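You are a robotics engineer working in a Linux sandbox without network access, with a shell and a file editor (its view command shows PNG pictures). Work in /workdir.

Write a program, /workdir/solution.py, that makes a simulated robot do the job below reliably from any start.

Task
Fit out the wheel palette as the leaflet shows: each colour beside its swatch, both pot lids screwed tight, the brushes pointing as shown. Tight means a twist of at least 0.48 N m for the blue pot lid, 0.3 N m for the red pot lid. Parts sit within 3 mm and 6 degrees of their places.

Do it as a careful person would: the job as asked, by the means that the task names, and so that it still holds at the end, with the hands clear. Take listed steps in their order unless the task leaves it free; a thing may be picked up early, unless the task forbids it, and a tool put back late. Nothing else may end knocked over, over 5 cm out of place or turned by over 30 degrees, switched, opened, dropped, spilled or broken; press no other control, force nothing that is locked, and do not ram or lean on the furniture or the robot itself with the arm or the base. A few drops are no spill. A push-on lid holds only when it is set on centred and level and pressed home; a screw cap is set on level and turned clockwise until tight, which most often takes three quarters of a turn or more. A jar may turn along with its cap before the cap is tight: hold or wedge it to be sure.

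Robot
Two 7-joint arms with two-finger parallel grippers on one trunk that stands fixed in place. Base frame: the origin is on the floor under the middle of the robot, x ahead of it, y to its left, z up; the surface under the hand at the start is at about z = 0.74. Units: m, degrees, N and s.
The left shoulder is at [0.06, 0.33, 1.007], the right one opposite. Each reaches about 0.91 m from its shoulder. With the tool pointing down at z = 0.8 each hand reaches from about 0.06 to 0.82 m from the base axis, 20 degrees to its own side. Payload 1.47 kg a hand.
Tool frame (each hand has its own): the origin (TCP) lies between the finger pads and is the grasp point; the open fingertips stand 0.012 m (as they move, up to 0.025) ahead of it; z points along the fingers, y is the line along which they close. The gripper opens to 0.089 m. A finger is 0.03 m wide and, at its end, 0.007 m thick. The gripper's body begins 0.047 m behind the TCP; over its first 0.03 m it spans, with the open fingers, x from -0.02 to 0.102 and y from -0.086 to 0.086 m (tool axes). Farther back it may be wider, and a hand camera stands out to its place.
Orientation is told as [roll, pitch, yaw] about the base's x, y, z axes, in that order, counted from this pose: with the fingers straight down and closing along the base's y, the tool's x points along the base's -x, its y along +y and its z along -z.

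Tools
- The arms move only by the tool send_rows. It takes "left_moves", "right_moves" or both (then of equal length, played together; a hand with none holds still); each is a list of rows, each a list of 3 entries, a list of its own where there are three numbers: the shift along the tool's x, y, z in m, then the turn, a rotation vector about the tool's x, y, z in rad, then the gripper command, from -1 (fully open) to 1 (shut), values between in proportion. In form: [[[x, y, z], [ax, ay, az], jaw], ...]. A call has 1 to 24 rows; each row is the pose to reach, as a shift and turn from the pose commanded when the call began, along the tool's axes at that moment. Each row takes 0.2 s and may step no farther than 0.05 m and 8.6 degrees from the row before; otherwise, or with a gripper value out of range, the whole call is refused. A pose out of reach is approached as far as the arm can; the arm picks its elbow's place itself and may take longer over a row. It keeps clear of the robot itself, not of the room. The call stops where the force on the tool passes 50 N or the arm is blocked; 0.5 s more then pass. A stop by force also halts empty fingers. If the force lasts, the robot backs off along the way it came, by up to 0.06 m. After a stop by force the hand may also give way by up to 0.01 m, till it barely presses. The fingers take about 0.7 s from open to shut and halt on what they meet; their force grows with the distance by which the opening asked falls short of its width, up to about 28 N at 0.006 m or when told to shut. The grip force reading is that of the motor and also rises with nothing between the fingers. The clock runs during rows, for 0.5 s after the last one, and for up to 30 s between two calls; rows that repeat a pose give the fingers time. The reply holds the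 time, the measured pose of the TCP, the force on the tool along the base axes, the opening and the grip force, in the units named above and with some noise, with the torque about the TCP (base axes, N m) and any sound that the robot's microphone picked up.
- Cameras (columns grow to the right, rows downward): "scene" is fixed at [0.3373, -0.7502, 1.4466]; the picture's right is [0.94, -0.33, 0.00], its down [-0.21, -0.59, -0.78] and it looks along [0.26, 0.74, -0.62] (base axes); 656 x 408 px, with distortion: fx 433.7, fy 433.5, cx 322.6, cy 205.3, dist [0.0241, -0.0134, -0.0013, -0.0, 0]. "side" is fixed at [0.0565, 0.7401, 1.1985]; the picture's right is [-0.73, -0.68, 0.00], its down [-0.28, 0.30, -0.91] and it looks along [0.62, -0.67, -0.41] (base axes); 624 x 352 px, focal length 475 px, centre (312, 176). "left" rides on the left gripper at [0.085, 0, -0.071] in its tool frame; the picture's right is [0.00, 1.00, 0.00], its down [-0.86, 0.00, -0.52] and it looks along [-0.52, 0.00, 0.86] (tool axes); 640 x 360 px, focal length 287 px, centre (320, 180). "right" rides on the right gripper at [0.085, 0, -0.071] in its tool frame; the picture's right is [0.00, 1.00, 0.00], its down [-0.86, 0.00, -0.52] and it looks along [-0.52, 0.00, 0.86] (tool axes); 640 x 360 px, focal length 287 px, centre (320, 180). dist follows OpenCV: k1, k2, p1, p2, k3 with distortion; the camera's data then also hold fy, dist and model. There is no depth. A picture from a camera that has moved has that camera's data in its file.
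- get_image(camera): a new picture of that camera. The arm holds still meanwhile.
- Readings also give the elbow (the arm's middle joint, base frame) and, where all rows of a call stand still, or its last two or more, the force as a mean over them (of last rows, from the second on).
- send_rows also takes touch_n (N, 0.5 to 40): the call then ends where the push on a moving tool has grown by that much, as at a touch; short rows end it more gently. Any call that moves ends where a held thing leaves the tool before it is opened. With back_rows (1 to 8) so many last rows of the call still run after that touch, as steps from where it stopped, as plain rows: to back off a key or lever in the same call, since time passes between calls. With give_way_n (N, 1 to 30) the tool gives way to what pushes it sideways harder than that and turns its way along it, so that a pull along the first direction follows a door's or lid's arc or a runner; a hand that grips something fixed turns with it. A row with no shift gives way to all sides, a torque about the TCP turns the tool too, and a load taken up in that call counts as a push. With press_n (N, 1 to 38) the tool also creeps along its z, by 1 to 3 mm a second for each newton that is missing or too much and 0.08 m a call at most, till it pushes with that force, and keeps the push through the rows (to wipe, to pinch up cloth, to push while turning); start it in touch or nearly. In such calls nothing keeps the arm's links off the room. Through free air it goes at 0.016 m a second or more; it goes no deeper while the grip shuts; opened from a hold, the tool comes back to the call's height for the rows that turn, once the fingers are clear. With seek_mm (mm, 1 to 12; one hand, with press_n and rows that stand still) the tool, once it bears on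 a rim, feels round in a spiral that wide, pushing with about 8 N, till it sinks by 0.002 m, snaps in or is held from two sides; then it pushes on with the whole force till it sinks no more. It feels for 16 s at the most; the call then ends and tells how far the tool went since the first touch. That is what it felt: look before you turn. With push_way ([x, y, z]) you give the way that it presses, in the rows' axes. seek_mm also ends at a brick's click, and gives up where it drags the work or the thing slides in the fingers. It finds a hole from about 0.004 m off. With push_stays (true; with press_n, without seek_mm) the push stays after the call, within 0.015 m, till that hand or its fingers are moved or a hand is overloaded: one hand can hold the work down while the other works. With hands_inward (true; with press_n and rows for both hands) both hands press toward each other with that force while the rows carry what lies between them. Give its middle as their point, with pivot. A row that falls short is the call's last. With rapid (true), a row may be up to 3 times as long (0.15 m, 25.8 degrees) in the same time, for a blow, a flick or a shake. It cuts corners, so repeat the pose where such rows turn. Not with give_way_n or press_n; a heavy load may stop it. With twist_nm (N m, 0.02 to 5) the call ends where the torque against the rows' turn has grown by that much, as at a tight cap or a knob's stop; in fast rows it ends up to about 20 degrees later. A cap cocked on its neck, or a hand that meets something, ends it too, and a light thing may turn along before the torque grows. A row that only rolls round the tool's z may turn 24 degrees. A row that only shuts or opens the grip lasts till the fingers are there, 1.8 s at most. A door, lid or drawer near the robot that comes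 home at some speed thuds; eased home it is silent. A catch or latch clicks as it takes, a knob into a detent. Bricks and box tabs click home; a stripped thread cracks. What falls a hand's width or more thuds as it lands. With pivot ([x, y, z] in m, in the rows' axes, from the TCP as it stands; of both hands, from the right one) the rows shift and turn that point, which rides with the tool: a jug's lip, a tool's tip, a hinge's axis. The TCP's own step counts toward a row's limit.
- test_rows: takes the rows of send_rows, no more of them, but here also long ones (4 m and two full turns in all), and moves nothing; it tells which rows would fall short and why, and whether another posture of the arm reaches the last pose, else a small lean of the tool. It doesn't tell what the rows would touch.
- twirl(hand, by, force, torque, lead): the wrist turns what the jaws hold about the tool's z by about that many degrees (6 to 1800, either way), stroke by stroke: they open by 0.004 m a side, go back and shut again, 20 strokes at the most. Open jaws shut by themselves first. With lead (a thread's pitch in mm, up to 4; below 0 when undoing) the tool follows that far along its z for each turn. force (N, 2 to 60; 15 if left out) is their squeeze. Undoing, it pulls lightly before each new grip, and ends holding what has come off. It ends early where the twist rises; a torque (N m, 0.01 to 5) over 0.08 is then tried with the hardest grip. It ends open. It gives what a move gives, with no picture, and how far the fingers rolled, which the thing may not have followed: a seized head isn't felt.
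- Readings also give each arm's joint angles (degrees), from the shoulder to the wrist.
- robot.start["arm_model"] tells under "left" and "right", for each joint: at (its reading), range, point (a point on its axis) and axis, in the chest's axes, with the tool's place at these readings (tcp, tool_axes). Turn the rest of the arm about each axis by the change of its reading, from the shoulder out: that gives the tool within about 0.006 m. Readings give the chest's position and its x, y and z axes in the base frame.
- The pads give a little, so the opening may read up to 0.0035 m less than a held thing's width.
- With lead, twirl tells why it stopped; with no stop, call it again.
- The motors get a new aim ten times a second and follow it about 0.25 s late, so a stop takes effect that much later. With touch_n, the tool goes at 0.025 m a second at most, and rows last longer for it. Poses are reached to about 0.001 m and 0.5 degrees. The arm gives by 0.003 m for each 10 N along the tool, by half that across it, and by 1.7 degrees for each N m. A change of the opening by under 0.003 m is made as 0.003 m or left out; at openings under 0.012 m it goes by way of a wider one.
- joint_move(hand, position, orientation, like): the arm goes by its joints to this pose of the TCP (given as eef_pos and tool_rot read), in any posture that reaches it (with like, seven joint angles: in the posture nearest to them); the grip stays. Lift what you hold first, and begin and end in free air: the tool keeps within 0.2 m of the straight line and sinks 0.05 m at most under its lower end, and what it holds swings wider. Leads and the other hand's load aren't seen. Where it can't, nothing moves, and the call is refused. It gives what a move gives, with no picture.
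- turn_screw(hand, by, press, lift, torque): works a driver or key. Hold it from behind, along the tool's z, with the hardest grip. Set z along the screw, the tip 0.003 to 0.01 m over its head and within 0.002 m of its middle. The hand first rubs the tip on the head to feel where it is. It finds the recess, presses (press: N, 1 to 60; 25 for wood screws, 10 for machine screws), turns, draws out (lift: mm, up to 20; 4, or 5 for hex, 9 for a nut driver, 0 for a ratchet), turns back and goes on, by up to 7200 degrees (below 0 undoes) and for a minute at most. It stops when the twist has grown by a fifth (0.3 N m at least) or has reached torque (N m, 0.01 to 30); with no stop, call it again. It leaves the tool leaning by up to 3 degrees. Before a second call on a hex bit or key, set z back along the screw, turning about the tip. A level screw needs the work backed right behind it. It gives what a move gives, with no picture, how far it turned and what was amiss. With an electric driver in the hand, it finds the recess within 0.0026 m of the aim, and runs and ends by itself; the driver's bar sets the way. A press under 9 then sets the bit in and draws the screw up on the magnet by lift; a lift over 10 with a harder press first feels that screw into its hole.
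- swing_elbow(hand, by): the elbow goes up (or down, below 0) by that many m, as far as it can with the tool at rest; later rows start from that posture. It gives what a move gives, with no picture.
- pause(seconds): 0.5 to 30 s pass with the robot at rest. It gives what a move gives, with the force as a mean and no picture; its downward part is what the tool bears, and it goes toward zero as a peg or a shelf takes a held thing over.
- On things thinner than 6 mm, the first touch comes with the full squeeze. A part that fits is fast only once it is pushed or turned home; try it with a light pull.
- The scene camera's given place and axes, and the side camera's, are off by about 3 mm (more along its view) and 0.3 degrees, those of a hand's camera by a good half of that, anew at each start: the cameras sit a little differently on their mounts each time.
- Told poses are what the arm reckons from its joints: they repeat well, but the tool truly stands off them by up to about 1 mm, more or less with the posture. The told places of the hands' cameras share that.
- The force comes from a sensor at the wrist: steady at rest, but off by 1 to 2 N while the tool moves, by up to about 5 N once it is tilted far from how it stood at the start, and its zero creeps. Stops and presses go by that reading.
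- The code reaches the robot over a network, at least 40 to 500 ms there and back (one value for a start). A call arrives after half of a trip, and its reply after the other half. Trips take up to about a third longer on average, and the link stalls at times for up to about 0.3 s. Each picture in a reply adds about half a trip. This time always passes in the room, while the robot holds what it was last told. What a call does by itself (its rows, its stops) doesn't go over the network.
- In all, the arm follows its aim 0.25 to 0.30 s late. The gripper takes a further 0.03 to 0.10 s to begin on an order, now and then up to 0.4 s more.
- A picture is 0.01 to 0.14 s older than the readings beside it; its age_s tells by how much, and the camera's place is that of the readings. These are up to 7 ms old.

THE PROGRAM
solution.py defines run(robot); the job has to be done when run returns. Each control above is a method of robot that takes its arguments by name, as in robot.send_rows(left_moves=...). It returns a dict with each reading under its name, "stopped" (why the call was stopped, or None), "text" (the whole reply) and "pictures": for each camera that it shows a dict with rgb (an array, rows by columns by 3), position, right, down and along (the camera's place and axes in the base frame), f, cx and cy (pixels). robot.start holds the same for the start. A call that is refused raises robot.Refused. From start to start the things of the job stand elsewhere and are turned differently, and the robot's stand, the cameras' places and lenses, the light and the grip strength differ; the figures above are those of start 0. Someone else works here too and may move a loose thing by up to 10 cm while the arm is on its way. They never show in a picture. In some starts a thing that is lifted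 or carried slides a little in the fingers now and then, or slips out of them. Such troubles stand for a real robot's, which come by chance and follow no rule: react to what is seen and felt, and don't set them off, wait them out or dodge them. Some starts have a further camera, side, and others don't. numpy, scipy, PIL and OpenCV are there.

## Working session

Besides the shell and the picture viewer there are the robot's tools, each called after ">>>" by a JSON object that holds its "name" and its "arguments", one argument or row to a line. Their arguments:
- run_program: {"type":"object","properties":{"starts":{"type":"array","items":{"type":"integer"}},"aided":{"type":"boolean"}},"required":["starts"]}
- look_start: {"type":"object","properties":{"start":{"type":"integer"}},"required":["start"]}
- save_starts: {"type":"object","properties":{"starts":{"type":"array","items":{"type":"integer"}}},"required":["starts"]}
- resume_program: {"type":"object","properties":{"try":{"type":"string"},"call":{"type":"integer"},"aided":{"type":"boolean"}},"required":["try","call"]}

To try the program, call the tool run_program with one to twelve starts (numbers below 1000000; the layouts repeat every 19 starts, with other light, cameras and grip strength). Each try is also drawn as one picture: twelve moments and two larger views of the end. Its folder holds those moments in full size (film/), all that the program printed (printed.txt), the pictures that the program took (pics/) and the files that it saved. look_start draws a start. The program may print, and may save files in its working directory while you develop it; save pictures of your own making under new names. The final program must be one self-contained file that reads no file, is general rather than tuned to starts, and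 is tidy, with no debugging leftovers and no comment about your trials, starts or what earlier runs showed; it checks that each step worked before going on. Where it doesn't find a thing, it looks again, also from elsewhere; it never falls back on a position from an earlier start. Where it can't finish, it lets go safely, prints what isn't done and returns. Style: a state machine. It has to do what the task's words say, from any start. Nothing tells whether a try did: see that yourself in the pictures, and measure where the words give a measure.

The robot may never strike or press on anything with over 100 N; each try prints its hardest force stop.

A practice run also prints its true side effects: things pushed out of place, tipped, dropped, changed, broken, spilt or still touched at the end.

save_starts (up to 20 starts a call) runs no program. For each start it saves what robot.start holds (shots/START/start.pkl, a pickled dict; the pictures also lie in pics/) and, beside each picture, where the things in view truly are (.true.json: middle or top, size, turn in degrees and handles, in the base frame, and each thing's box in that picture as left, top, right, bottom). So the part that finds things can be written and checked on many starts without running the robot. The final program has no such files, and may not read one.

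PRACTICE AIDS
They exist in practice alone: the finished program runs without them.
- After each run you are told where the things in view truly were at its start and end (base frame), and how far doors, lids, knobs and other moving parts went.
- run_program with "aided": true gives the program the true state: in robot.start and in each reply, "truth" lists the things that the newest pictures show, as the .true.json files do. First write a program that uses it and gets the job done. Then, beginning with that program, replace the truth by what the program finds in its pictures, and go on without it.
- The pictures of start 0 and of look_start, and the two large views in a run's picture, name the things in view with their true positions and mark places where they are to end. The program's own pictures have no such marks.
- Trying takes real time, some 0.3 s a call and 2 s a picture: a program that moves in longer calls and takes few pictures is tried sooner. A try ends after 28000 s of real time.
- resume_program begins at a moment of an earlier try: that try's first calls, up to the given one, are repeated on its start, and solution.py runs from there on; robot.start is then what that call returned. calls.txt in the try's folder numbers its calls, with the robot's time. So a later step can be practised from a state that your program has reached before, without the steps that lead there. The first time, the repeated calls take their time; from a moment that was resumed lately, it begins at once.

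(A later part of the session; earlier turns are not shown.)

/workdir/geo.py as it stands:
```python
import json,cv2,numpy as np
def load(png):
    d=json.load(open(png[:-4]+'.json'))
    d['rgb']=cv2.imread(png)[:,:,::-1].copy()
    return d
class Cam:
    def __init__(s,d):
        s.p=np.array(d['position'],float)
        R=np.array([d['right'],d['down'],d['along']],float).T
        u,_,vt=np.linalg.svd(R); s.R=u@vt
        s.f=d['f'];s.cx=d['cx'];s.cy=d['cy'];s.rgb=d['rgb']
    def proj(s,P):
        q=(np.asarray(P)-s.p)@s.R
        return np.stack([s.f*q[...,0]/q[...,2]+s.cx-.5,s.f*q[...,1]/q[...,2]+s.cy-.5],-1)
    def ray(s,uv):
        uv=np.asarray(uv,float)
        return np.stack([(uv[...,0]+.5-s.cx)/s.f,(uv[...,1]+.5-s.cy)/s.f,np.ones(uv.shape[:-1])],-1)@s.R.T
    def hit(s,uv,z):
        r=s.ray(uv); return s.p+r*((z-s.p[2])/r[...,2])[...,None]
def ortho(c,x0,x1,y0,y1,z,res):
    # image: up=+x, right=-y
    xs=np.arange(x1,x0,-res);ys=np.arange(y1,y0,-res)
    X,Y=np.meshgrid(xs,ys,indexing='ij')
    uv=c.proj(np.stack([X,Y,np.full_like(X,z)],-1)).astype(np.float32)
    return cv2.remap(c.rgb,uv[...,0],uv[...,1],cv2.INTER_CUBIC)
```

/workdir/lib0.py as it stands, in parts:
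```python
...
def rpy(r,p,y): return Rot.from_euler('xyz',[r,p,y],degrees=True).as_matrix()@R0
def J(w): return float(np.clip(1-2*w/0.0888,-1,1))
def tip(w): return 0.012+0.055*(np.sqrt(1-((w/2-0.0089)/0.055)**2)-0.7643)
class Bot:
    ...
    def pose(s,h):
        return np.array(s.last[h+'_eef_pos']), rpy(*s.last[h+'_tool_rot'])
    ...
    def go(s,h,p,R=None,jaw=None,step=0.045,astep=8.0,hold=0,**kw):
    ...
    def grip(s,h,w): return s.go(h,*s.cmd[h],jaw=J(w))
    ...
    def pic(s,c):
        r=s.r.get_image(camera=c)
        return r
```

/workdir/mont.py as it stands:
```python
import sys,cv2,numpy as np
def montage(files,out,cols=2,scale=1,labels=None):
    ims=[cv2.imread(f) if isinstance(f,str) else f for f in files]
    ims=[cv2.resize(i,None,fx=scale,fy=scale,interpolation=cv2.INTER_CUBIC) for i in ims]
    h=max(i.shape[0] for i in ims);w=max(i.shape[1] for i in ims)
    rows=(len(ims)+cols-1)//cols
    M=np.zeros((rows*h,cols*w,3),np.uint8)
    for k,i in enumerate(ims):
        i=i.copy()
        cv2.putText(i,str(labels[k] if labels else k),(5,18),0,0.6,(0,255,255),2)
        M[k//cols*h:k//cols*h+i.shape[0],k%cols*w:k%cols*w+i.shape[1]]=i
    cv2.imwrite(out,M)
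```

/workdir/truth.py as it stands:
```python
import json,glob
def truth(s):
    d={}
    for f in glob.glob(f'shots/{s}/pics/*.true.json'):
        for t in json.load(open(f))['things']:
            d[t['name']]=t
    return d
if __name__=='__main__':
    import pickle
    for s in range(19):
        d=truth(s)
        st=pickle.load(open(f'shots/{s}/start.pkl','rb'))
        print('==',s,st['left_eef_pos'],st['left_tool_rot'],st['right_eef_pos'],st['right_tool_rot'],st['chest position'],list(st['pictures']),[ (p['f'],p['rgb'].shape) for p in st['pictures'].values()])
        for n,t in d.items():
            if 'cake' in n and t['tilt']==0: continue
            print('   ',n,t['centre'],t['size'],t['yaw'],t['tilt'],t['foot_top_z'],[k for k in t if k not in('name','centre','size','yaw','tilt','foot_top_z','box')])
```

```bash
cd /workdir; python3 -c "
from geo import *
from mont import *
from truth import truth
import pickle
ims=[];L=[]
for s in range(19,59):
    st=pickle.load(open(f'shots/{s}/start.pkl','rb'))
    a=truth(s);b=truth(s%19)
    d=max(np.linalg.norm(np.array(a[k]['centre'])-b[k]['centre']) for k in a if k in b)
    if d>0.002: print(s,round(d,3),a['wheel palette']['centre'],b['wheel palette']['centre'])
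    c=Cam(st['pictures']['left' if s%2 else 'right'])
    y=a['wheel palette']['centre'][1]+(0.15 if s%2 else -0.1)
    ims.append(ortho(c,0.35,0.87,y-0.31,y+0.31,0.76,0.0016)[:,:,::-1].copy());L.append(s)
montage(ims[:30],'v/a.png',5,1,L)
"
```

```text
(no output)
```

View /workdir/v/a.png

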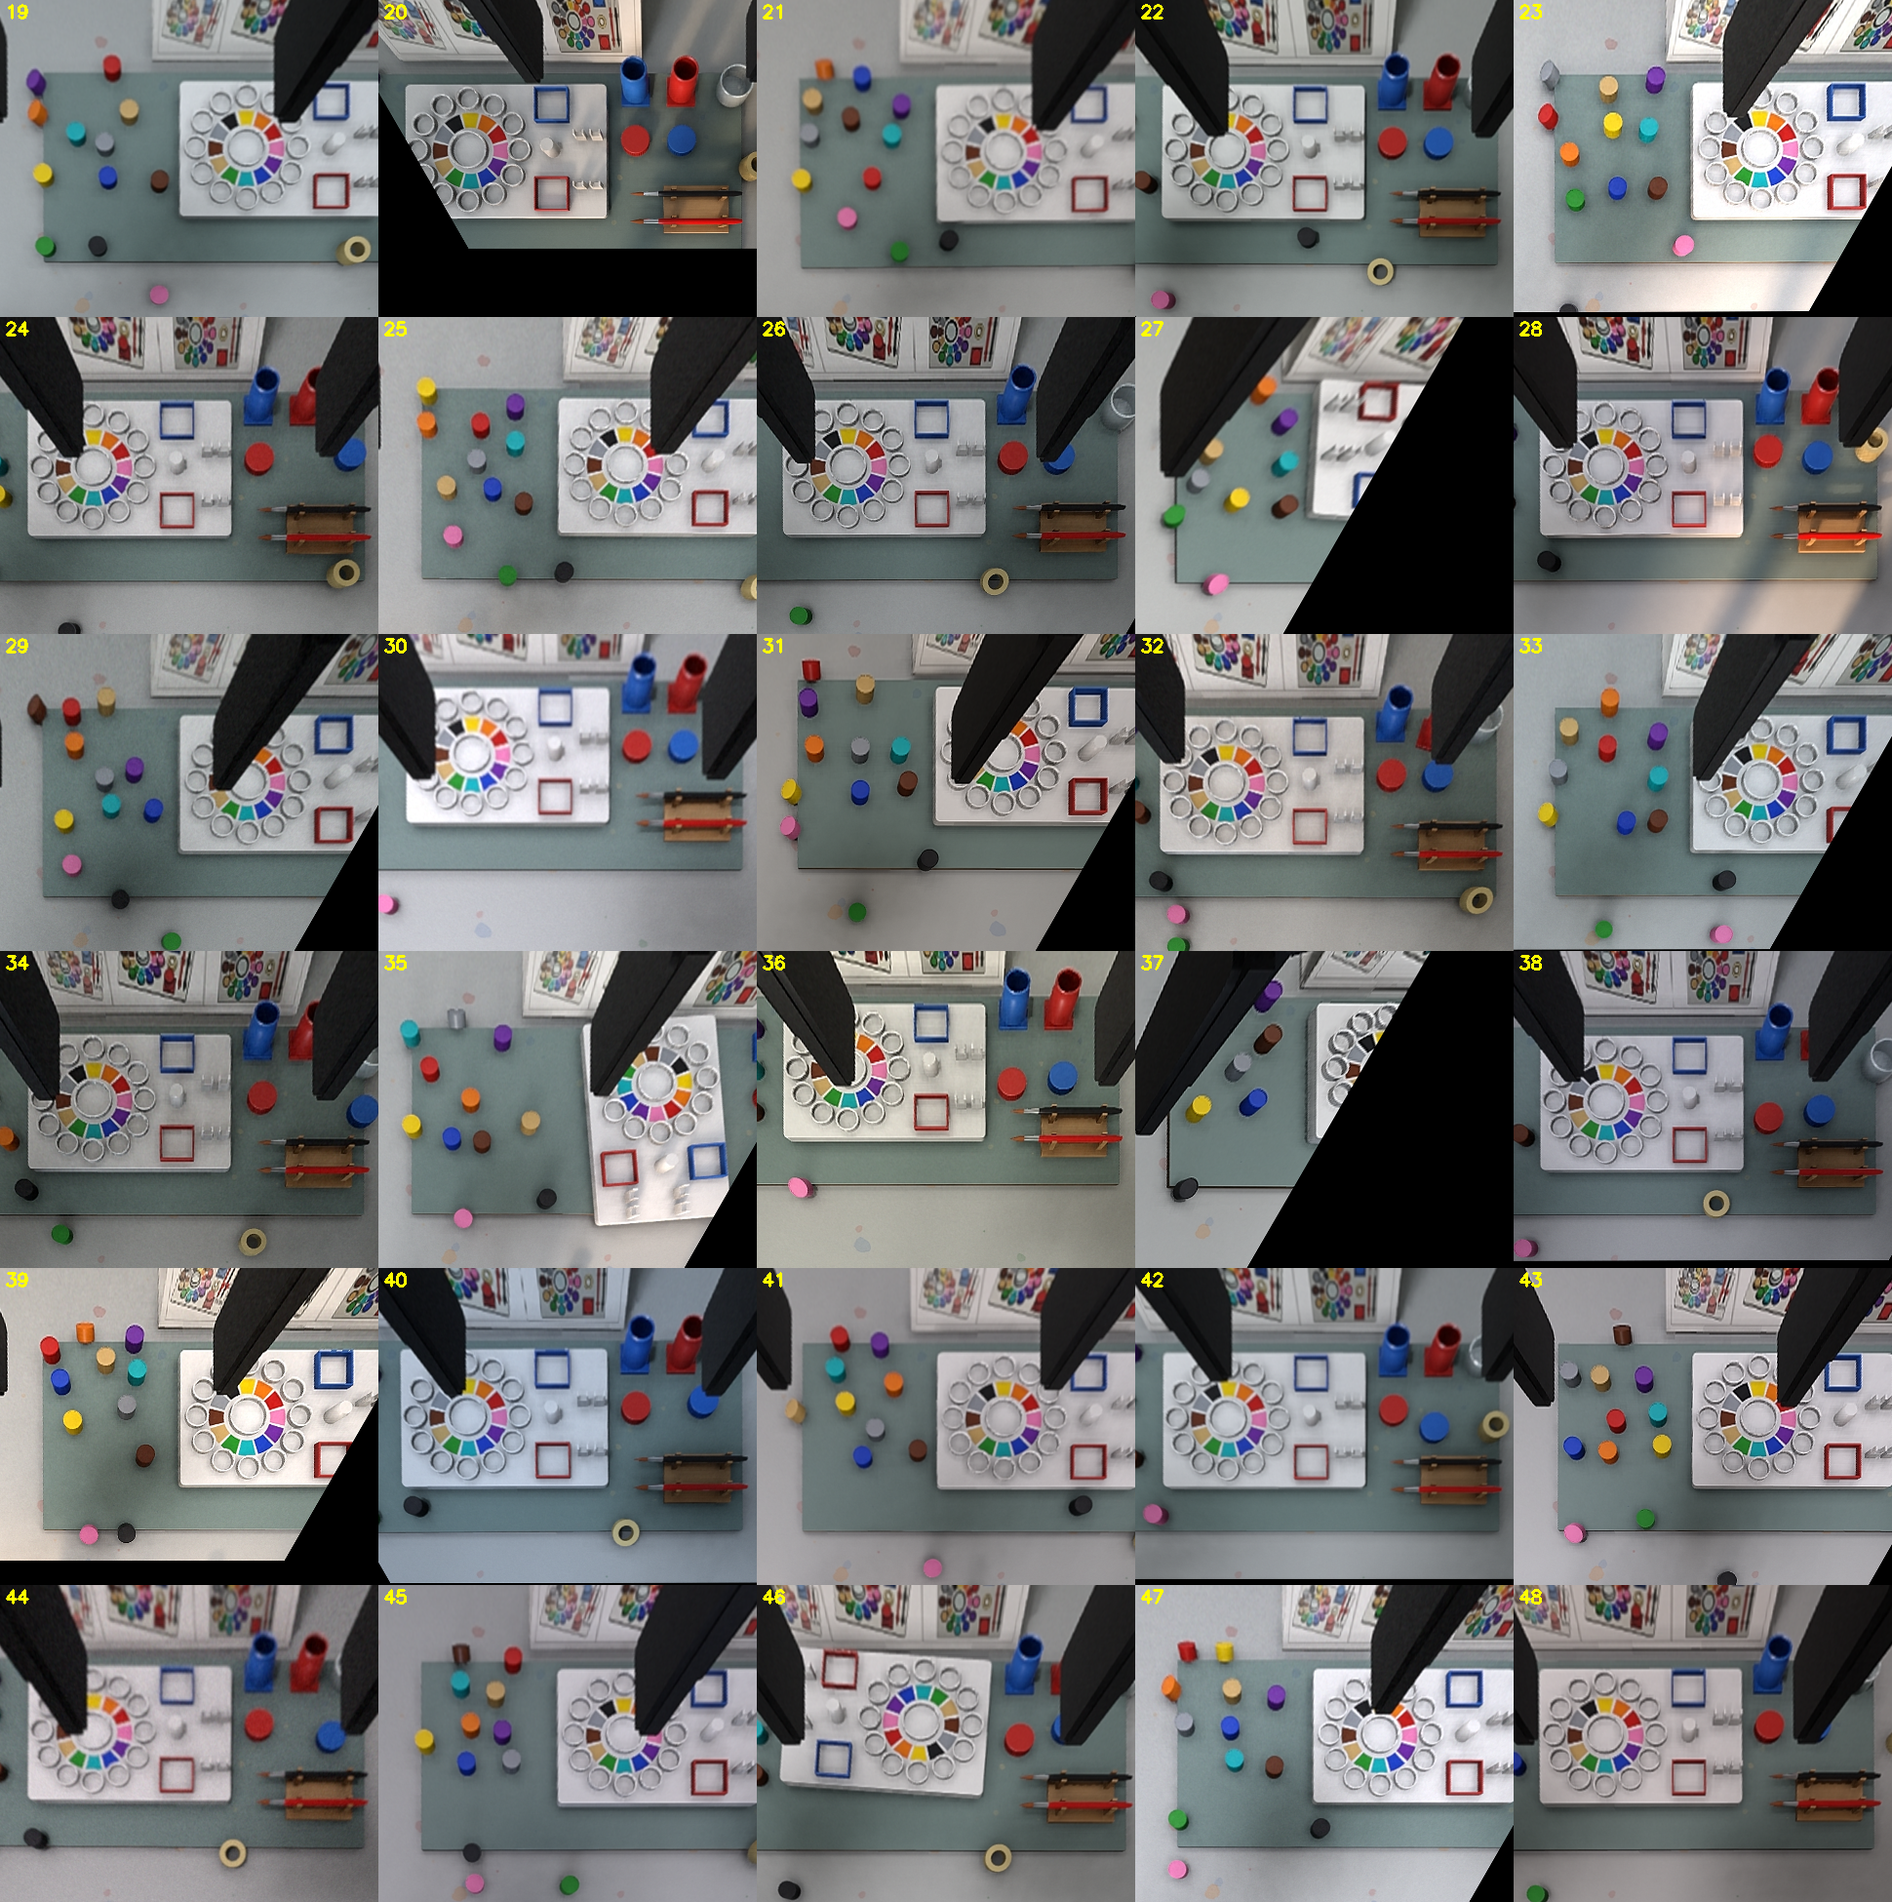

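```bash
cd /workdir
cat > col.py <<'E'
from geo import *
from truth import truth
import pickle
np.set_printoptions(precision=3,suppress=True,linewidth=150)
N='pink red orange yellow black grey brown beige green teal blue purple'.split()
def samp(c,P):
    uv=c.proj(np.array(P))
    if (uv[:,0]<2).any() or (uv[:,0]>637).any() or (uv[:,1]<2).any() or (uv[:,1]>212).any(): return None
    return np.median(c.rgb[np.round(uv[:,1]).astype(int),np.round(uv[:,0]).astype(int)],0)/255
disc=np.array([[0,0,0],[4,0,0],[-4,0,0],[0,4,0],[0,-4,0]])*1e-3
D={}
for s in range(59):
    st=pickle.load(open(f'shots/{s}/start.pkl','rb'));T=truth(s);p=T['wheel palette'];y=np.radians(p['yaw'])
    R=np.array([[np.cos(y),-np.sin(y),0],[np.sin(y),np.cos(y),0],[0,0,1]]);o=np.array(p['centre'][:2]+[0.762])
    for h in('left','right'):
        c=Cam(st['pictures'][h]);im=c.rgb[:200].reshape(-1,3)/255
        sat=1-im.min(1)/(im.max(1)+1e-6);v=im.mean(1);m=(v>np.percentile(v,60))&(v<np.percentile(v,90))&(im.max(1)<.98)
        w=np.median(im[m],0)
        D.setdefault('white',[]).append(w)
        def add(k,P):
            x=samp(c,P)
            if x is not None: D.setdefault(k,[]).append(x/w)
        add('plate',np.array([[.03,-.08,0],[-.14,-.09,0],[.13,-.09,0]])@R.T+o)
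        add('mat',disc+[o[0]-0.14,o[1],.748]); add('table',disc+[o[0]-0.21,o[1]+.03,.74])
        for i,n in enumerate(N):
            a=np.radians(30*i);add('s '+n,(disc*.7+[-.058+.05*np.cos(a),.05*np.sin(a),0])@R.T+o)
            t=T.get(n+' colour cake')
            if t: add('c '+n,disc+t['centre']+[0,0,.008])
        t=T.get('masking tape roll')
        if t: add('tape',disc[1:]*4+t['centre']+[0,0,.009])
        t=T.get('mixing cup')
        if t: add('cup',disc+t['centre']-[0,0,.009])
for k in sorted(D):
    a=np.array(D[k]);hsv=cv2.cvtColor(a[None].astype(np.float32),cv2.COLOR_RGB2HSV)[0]
    hh=hsv[:,0];hm=np.degrees(np.angle(np.exp(1j*np.radians(hh)).mean()));hh=(hh-hm+180)%360-180+hm
    print(f'{k:9}',len(a),np.median(a,0),'H',np.percentile(hh,[2,50,98]).round(),'S',np.percentile(hsv[:,1],[2,50,98]).round(2),'V',np.percentile(hsv[:,2],[2,50,98]).round(2))
E
python3 col.py
```

```text
c beige   6 [1.075 0.905 0.603] H [36. 37. 39.] S [0.43 0.45 0.47] V [0.98 1.07 1.14]
c black   85 [0.228 0.223 0.237] H [-149. -119.  -59.] S [0.02 0.08 0.13] V [0.15 0.24 0.33]
c blue    58 [0.246 0.394 1.037] H [-132. -131. -130.] S [0.73 0.76 0.79] V [0.89 1.04 1.25]
c brown   60 [0.535 0.315 0.242] H [12. 15. 17.] S [0.52 0.55 0.59] V [0.38 0.54 0.65]
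c green   77 [0.282 0.769 0.296] H [117. 122. 124.] S [0.59 0.64 0.68] V [0.59 0.77 0.91]
c grey    14 [0.823 0.841 0.89 ] H [-154. -135. -131.] S [0.06 0.07 0.08] V [0.81 0.89 1.03]
c orange  15 [1.224 0.644 0.219] H [24. 25. 26.] S [0.81 0.83 0.85] V [1.06 1.22 1.46]
c pink    82 [1.223 0.669 0.946] H [-32. -30. -26.] S [0.43 0.46 0.5 ] V [0.99 1.22 1.48]
c purple  1 [0.63  0.332 0.863] H [-86. -86. -86.] S [0.62 0.62 0.62] V [0.86 0.86 0.86]
c red     7 [1.062 0.271 0.265] H [-0.  0.  1.] S [0.74 0.76 0.77] V [1.01 1.06 1.17]
c teal    9 [0.21  0.948 1.016] H [-178. -176. -174.] S [0.78 0.78 0.83] V [0.94 1.02 1.08]
c yellow  46 [1.318 1.127 0.191] H [49. 49. 52.] S [0.82 0.85 0.87] V [1.15 1.32 1.47]
mat       102 [0.651 0.746 0.731] H [ 10. 171. 180.] S [0.01 0.13 0.15] V [0.6  0.75 1.35]
plate     80 [1.242 1.229 1.227] H [-158.  -15.   87.] S [0.01 0.02 0.06] V [1.1  1.25 1.43]
s beige   61 [1.113 0.911 0.595] H [37. 38. 41.] S [0.43 0.47 0.5 ] V [0.97 1.11 1.35]
s black   7 [0.183 0.197 0.223] H [-153. -136.  -93.] S [0.05 0.1  0.19] V [0.16 0.22 0.28]
s blue    75 [0.18  0.354 1.048] H [-133. -132. -131.] S [0.79 0.83 0.86] V [0.91 1.05 1.25]
s brown   23 [0.566 0.3   0.201] H [15. 16. 17.] S [0.6  0.64 0.7 ] V [0.49 0.57 0.7 ]
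s green   74 [0.231 0.767 0.247] H [120. 122. 124.] S [0.65 0.7  0.74] V [0.65 0.77 0.94]
s grey    8 [0.814 0.864 0.91 ] H [-147. -141. -137.] S [0.07 0.08 0.16] V [0.79 0.91 1.05]
s orange  8 [1.267 0.661 0.148] H [26. 27. 28.] S [0.86 0.88 0.92] V [1.14 1.27 1.52]
s pink    25 [1.301 0.698 0.995] H [-36. -31. -29.] S [0.42 0.46 0.48] V [1.14 1.3  1.59]
s purple  63 [0.601 0.258 0.872] H [-91. -87. -85.] S [0.67 0.71 0.75] V [0.75 0.87 1.04]
s red     9 [1.137 0.197 0.204] H [-0.  0.  1.] S [0.8  0.83 0.87] V [0.93 1.14 1.29]
s teal    80 [0.131 0.917 0.967] H [-178. -176. -174.] S [0.82 0.86 0.91] V [0.83 0.97 1.18]
s yellow  7 [1.325 1.145 0.109] H [50. 50. 53.] S [0.91 0.92 0.95] V [1.17 1.33 1.57]
table     99 [0.99  0.988 0.986] H [-85.  65. 239.] S [0.   0.01 0.07] V [0.77 0.99 1.12]
tape      45 [1.135 1.028 0.739] H [42. 44. 46.] S [0.3  0.35 0.4 ] V [0.81 1.14 1.38]
white     118 [0.612 0.62  0.625] H [-324. -149.   28.] S [0.01 0.04 0.14] V [0.51 0.63 0.84]
```

```bash
cd /workdir
cat lib0.py > solution.py; cat >> solution.py <<'E'
def run(robot):
    b=Bot(robot);h='left'
    b.go('right',[0.3,-0.6,1.0],rpy(0,0,-70))
    def lean(c,t,y,w=0.03): # tcp for fingertip centre c
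        R=rpy(0,-t,y); return np.array(c)-R[:,2]*tip(w),R
    b.go(h,*lean([0.572,0.199,0.80],0,10),jaw=J(0.046),hold=2); b.pic(h)
    b.go(h,*lean([0.572,0.199,0.748+0.008],0,10),touch_n=5); b.grip(h,0); b.pic(h)
    b.go(h,*lean([0.572,0.199,0.80],0,10))
    W=np.array([0.623,0.1406,0.762+0.008])
    b.go(h,*lean(W+[0,0,0.03],0,10))
    for d in [(0,0),(.7,0),(-.7,0),(1.2,0),(-1.2,0),(0,1.2),(0,-1.2),(0,2),(2,0)]:
        o=np.array([*d,0])*1e-3
        b.go(h,*lean(W+o+[0,0,0.009],0,10),hold=2)
        print('offset',d)
        b.go(h,*lean(W+o+[0,0,-0.003],0,10),touch_n=6,step=0.003)
        if d!=(2,0): b.go(h,*lean(W+o+[0,0,0.009],0,10))
    b.pic(h)
    b.go(h,*b.cmd[h],hold=3,press_n=8,seek_mm=3); b.cmd[h]=b.pose(h); b.pic(h)
    b.grip(h,0.036)
    b.go(h,*lean(W+[0,0,0.04],0,10),hold=2); b.pic(h)
    # tilted cake, at the mat's left edge: closing along x
    b.go(h,*lean([0.687,0.402,0.80],0,90),jaw=J(0.046),hold=2); b.pic(h)
    b.go(h,*lean([0.687,0.402,0.752],0,90),touch_n=5); b.grip(h,0); b.pic(h)
    b.go(h,*lean([0.687,0.402,0.80],0,90))
    b.go(h,*lean([0.52,0.30,0.80],0,90),hold=2); b.pic(h)
    b.go(h,*lean([0.52,0.30,0.75],0,90),touch_n=3); b.grip(h,0.044)
    b.go(h,*lean([0.52,0.30,0.80],0,90),hold=2); b.pic(h)
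    # reach
    for x,t in[(0.76,0),(0.77,0),(0.778,0),(0.79,0),(0.81,15),(0.825,15),(0.84,15)]:
        b.go(h,*lean([x,0.33,0.80],t,10),hold=2); print(b.last['left_joint angles'])
    b.go(h,*lean([0.759,0.277,0.80],15,8),hold=2); b.pic(h)
    b.go(h,*lean([0.759,0.277,0.748+0.0095],15,8),touch_n=5); b.grip(h,0); b.pic(h)
    b.go(h,*lean([0.759,0.277,0.81],15,8))
    W=np.array([0.623+0.0415,-0.0004+0.058-0.0719,0.762+0.0095])
    b.go(h,*lean(W+[0,0,0.035],15,-15))
    b.go(h,*lean(W+[0,0,0.012],15,-15),hold=2); b.pic(h)
    b.go(h,*lean(W+[0,0,-0.003],15,-15),touch_n=6,step=0.003); b.grip(h,0.036)
    b.go(h,*lean(W+[0,0,0.04],15,-15),hold=2); b.pic(h)
E
```

```text
(no output)
```

>>> {"name": "run_program", "arguments": {
  "starts": [0],
  "aided": true
}}

```text
start 0: the program ran to its end; ended at 99 s after 72 calls; force stops 0; side effects: none; picture: runs/009_start0/film.png
truly, at the start (base frame, m): wheel palette middle [0.623, 0.0, 0.765], turned -90.0 degrees; green colour cake middle [0.464, 0.387, 0.756], turned -77.0 degrees; pink colour cake middle [0.385, 0.199, 0.748], turned -1.0 degrees; black colour cake middle [0.465, 0.301, 0.756], turned -41.0 degrees; yellow colour cake middle [0.582, 0.39, 0.756], turned -34.0 degrees; blue colour cake middle [0.578, 0.284, 0.756], turned -94.0 degrees; brown colour cake middle [0.572, 0.199, 0.756], turned 35.0 degrees; red colour cake middle [0.759, 0.277, 0.756], turned 159.0 degrees; grey colour cake middle [0.633, 0.289, 0.756], turned 90.0 degrees; teal colour cake middle [0.65, 0.336, 0.756], turned -114.0 degrees; orange colour cake middle [0.687, 0.401, 0.754], turned 148.0 degrees; beige colour cake middle [0.686, 0.249, 0.756], turned 62.0 degrees; purple colour cake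 middle [0.739, 0.404, 0.753], turned 170.0 degrees; mixing cup middle [0.693, -0.394, 0.759], turned 113.0 degrees; masking tape roll middle [0.457, -0.121, 0.757], turned -173.0 degrees; blue water pot middle [0.728, -0.213, 0.77], turned -90.0 degrees
truly, at the end (base frame, m): wheel palette middle [0.623, 0.0, 0.765], turned -90.0 degrees; green colour cake middle [0.464, 0.387, 0.756], turned -77.0 degrees; pink colour cake middle [0.385, 0.199, 0.748], turned -1.0 degrees; black colour cake middle [0.465, 0.301, 0.756], turned -41.0 degrees; yellow colour cake middle [0.582, 0.39, 0.756], turned -34.0 degrees; blue colour cake middle [0.578, 0.284, 0.756], turned -94.0 degrees; brown colour cake middle [0.623, 0.141, 0.77], turned 36.0 degrees; red colour cake middle [0.664, -0.014, 0.77], turned 132.0 degrees; grey colour cake middle [0.633, 0.289, 0.756], turned 90.0 degrees; teal colour cake middle [0.65, 0.336, 0.756], turned -114.0 degrees; orange colour cake middle [0.52, 0.298, 0.756], turned 146.0 degrees; beige colour cake middle [0.686, 0.249, 0.756], turned 62.0 degrees; purple colour cake middle [0.739, 0.404, 0.753], turned 170.0 degrees; mixing cup middle [0.693, -0.394, 0.759], turned 113.0 degrees; masking tape roll middle [0.457, -0.121, 0.757], turned -173.0 degrees; blue water pot middle [0.728, -0.213, 0.77], turned -90.0 degrees
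 0.3301, 0.8248] [0.3, 0.1, 10.0] F [-0.1, -0.3, 0.2] M [0.05, -0.02, 0.0] w 0.0444 0.1 j7 -173.1  
[4.0, 68.3, -12.6, 34.2, 11.7, 78.3, -173.1]
go [0.79   0.33   0.8246] 78.3 [0.7816, 0.3294, 0.8249] [0.2, 0.0, 10.1] F [0.0, 0.3, -0.7] M [-0.06, 0.01, 0.01] w 0.0444 0.1 j7 -172.0  
[2.4, 74.2, -11.4, 23.1, 10.8, 83.1, -172.0]
go [0.8037 0.3289 0.8238] 80.7 [0.7959, 0.3288, 0.8237] [0.0, -15.2, 10.2] F [0.0, 0.0, -0.4] M [0.0, -0.01, 0.0] w 0.0444 0.0 j7 -171.0  
[6.2, 52.3, -8.5, 67.9, 5.0, 45.3, -171.0]
go [0.8187 0.3289 0.8238] 82.0 [0.81, 0.3291, 0.8233] [0.0, -15.2, 10.2] F [-0.1, 0.3, -0.3] M [-0.04, -0.02, -0.02] w 0.0444 0.1 j7 -170.8  
[5.4, 56.4, -8.2, 60.6, 4.9, 48.5, -170.8]
go [0.8337 0.3289 0.8238] 83.3 [0.826, 0.3292, 0.8238] [0.0, -15.2, 10.2] F [0.2, 0.1, 0.0] M [-0.01, 0.02, 0.01] w 0.0444 0.1 j7 -170.5  
[4.5, 61.7, -7.8, 50.8, 4.7, 52.9, -170.5]
go [0.7527 0.2761 0.8238] 85.0 [0.7441, 0.2765, 0.8239] [0.2, -15.3, 7.9] F [0.1, -0.2, -0.2] M [0.03, 0.0, 0.02] w 0.0444 0.0 j7 -166.1  
go [0.7527 0.2761 0.7813] 87.8 [0.7444, 0.2764, 0.7812] [0.2, -15.2, 7.9] F [0.1, -0.1, -0.2] M [0.01, 0.0, 0.0] w 0.0444 0.1 j7 -165.5  
go [0.7527 0.2761 0.7813] 89.1 [0.7443, 0.2763, 0.7813] [0.2, -15.2, 7.9] F [0.2, 0.0, -0.2] M [0.0, 0.02, 0.0] w 0.0296 27.7 j7 -165.6  
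go [0.7527 0.2761 0.8338] 90.7 [0.7441, 0.2767, 0.8333] [0.2, -15.1, 7.9] F [0.2, 0.3, -0.7] M [-0.05, 0.01, 0.0] w 0.0296 27.5 j7 -165.4  
go [ 0.6583 -0.0127  0.8303] 92.9 [0.6503, -0.0129, 0.8299] [0.0, -15.1, -15.2] F [-0.4, 0.5, -0.2] M [-0.08, -0.07, -0.02] w 0.0296 28.1 j7 -159.0  
go [ 0.6583 -0.0127  0.8073] 94.3 [0.6502, -0.0125, 0.8072] [0.1, -15.1, -15.1] F [-0.1, 0.3, -0.3] M [-0.06, -0.02, -0.02] w 0.0296 28.8 j7 -158.4  
go [ 0.6583 -0.0127  0.7923] 96.4 [0.6508, -0.0117, 0.8002] [0.2, -15.0, -15.0] F [-0.7, 1.6, 0.2] M [0.06, -0.03, 0.03] w 0.0296 28.1 j7 -158.1 stopped in row 5 (left hand): the force on the tool changed by as much as was asked; the commanded pose now lies on the row's line, as far along as the tool got {'stopped in row 5 (left hand)': "the force on the tool changed by as much as was asked; the commanded pose now lies on the row's line, as far along as the tool got"}
go [ 0.6583 -0.0127  0.8002] 97.6 [0.6505, -0.0128, 0.8001] [0.2, -15.0, -15.0] F [-0.3, 0.1, -0.6] M [-0.03, -0.07, 0.0] w 0.0356 0.0 j7 -158.0  
go [ 0.6583 -0.0127  0.8353] 98.9 [0.6501, -0.0121, 0.8359] [0.2, -15.1, -15.0] F [-0.3, 0.1, -0.1] M [-0.01, -0.06, 0.0] w 0.0356 0.0 j7 -158.3
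```

```bash
cd /workdir; python3 - <<'E'
import re
L=open('runs/007_start0/printed.txt').read().split('\n')
for i,l in enumerate(L[:48]):
    if l.startswith('offset'): print(l, re.sub(r'w 0.*?stopped in row \d+ \(left hand\): (.{12}).*',r'\1',L[i+1])[3:])
    elif i>40 or i in(2,3): print(l[:420 if i in (41,42) else 135])
E
```

```text
Traceback (most recent call last):
  File "<stdin>", line 2, in <module>
FileNotFoundError: [Errno 2] No such file or directory: 'runs/007_start0/printed.txt'
```

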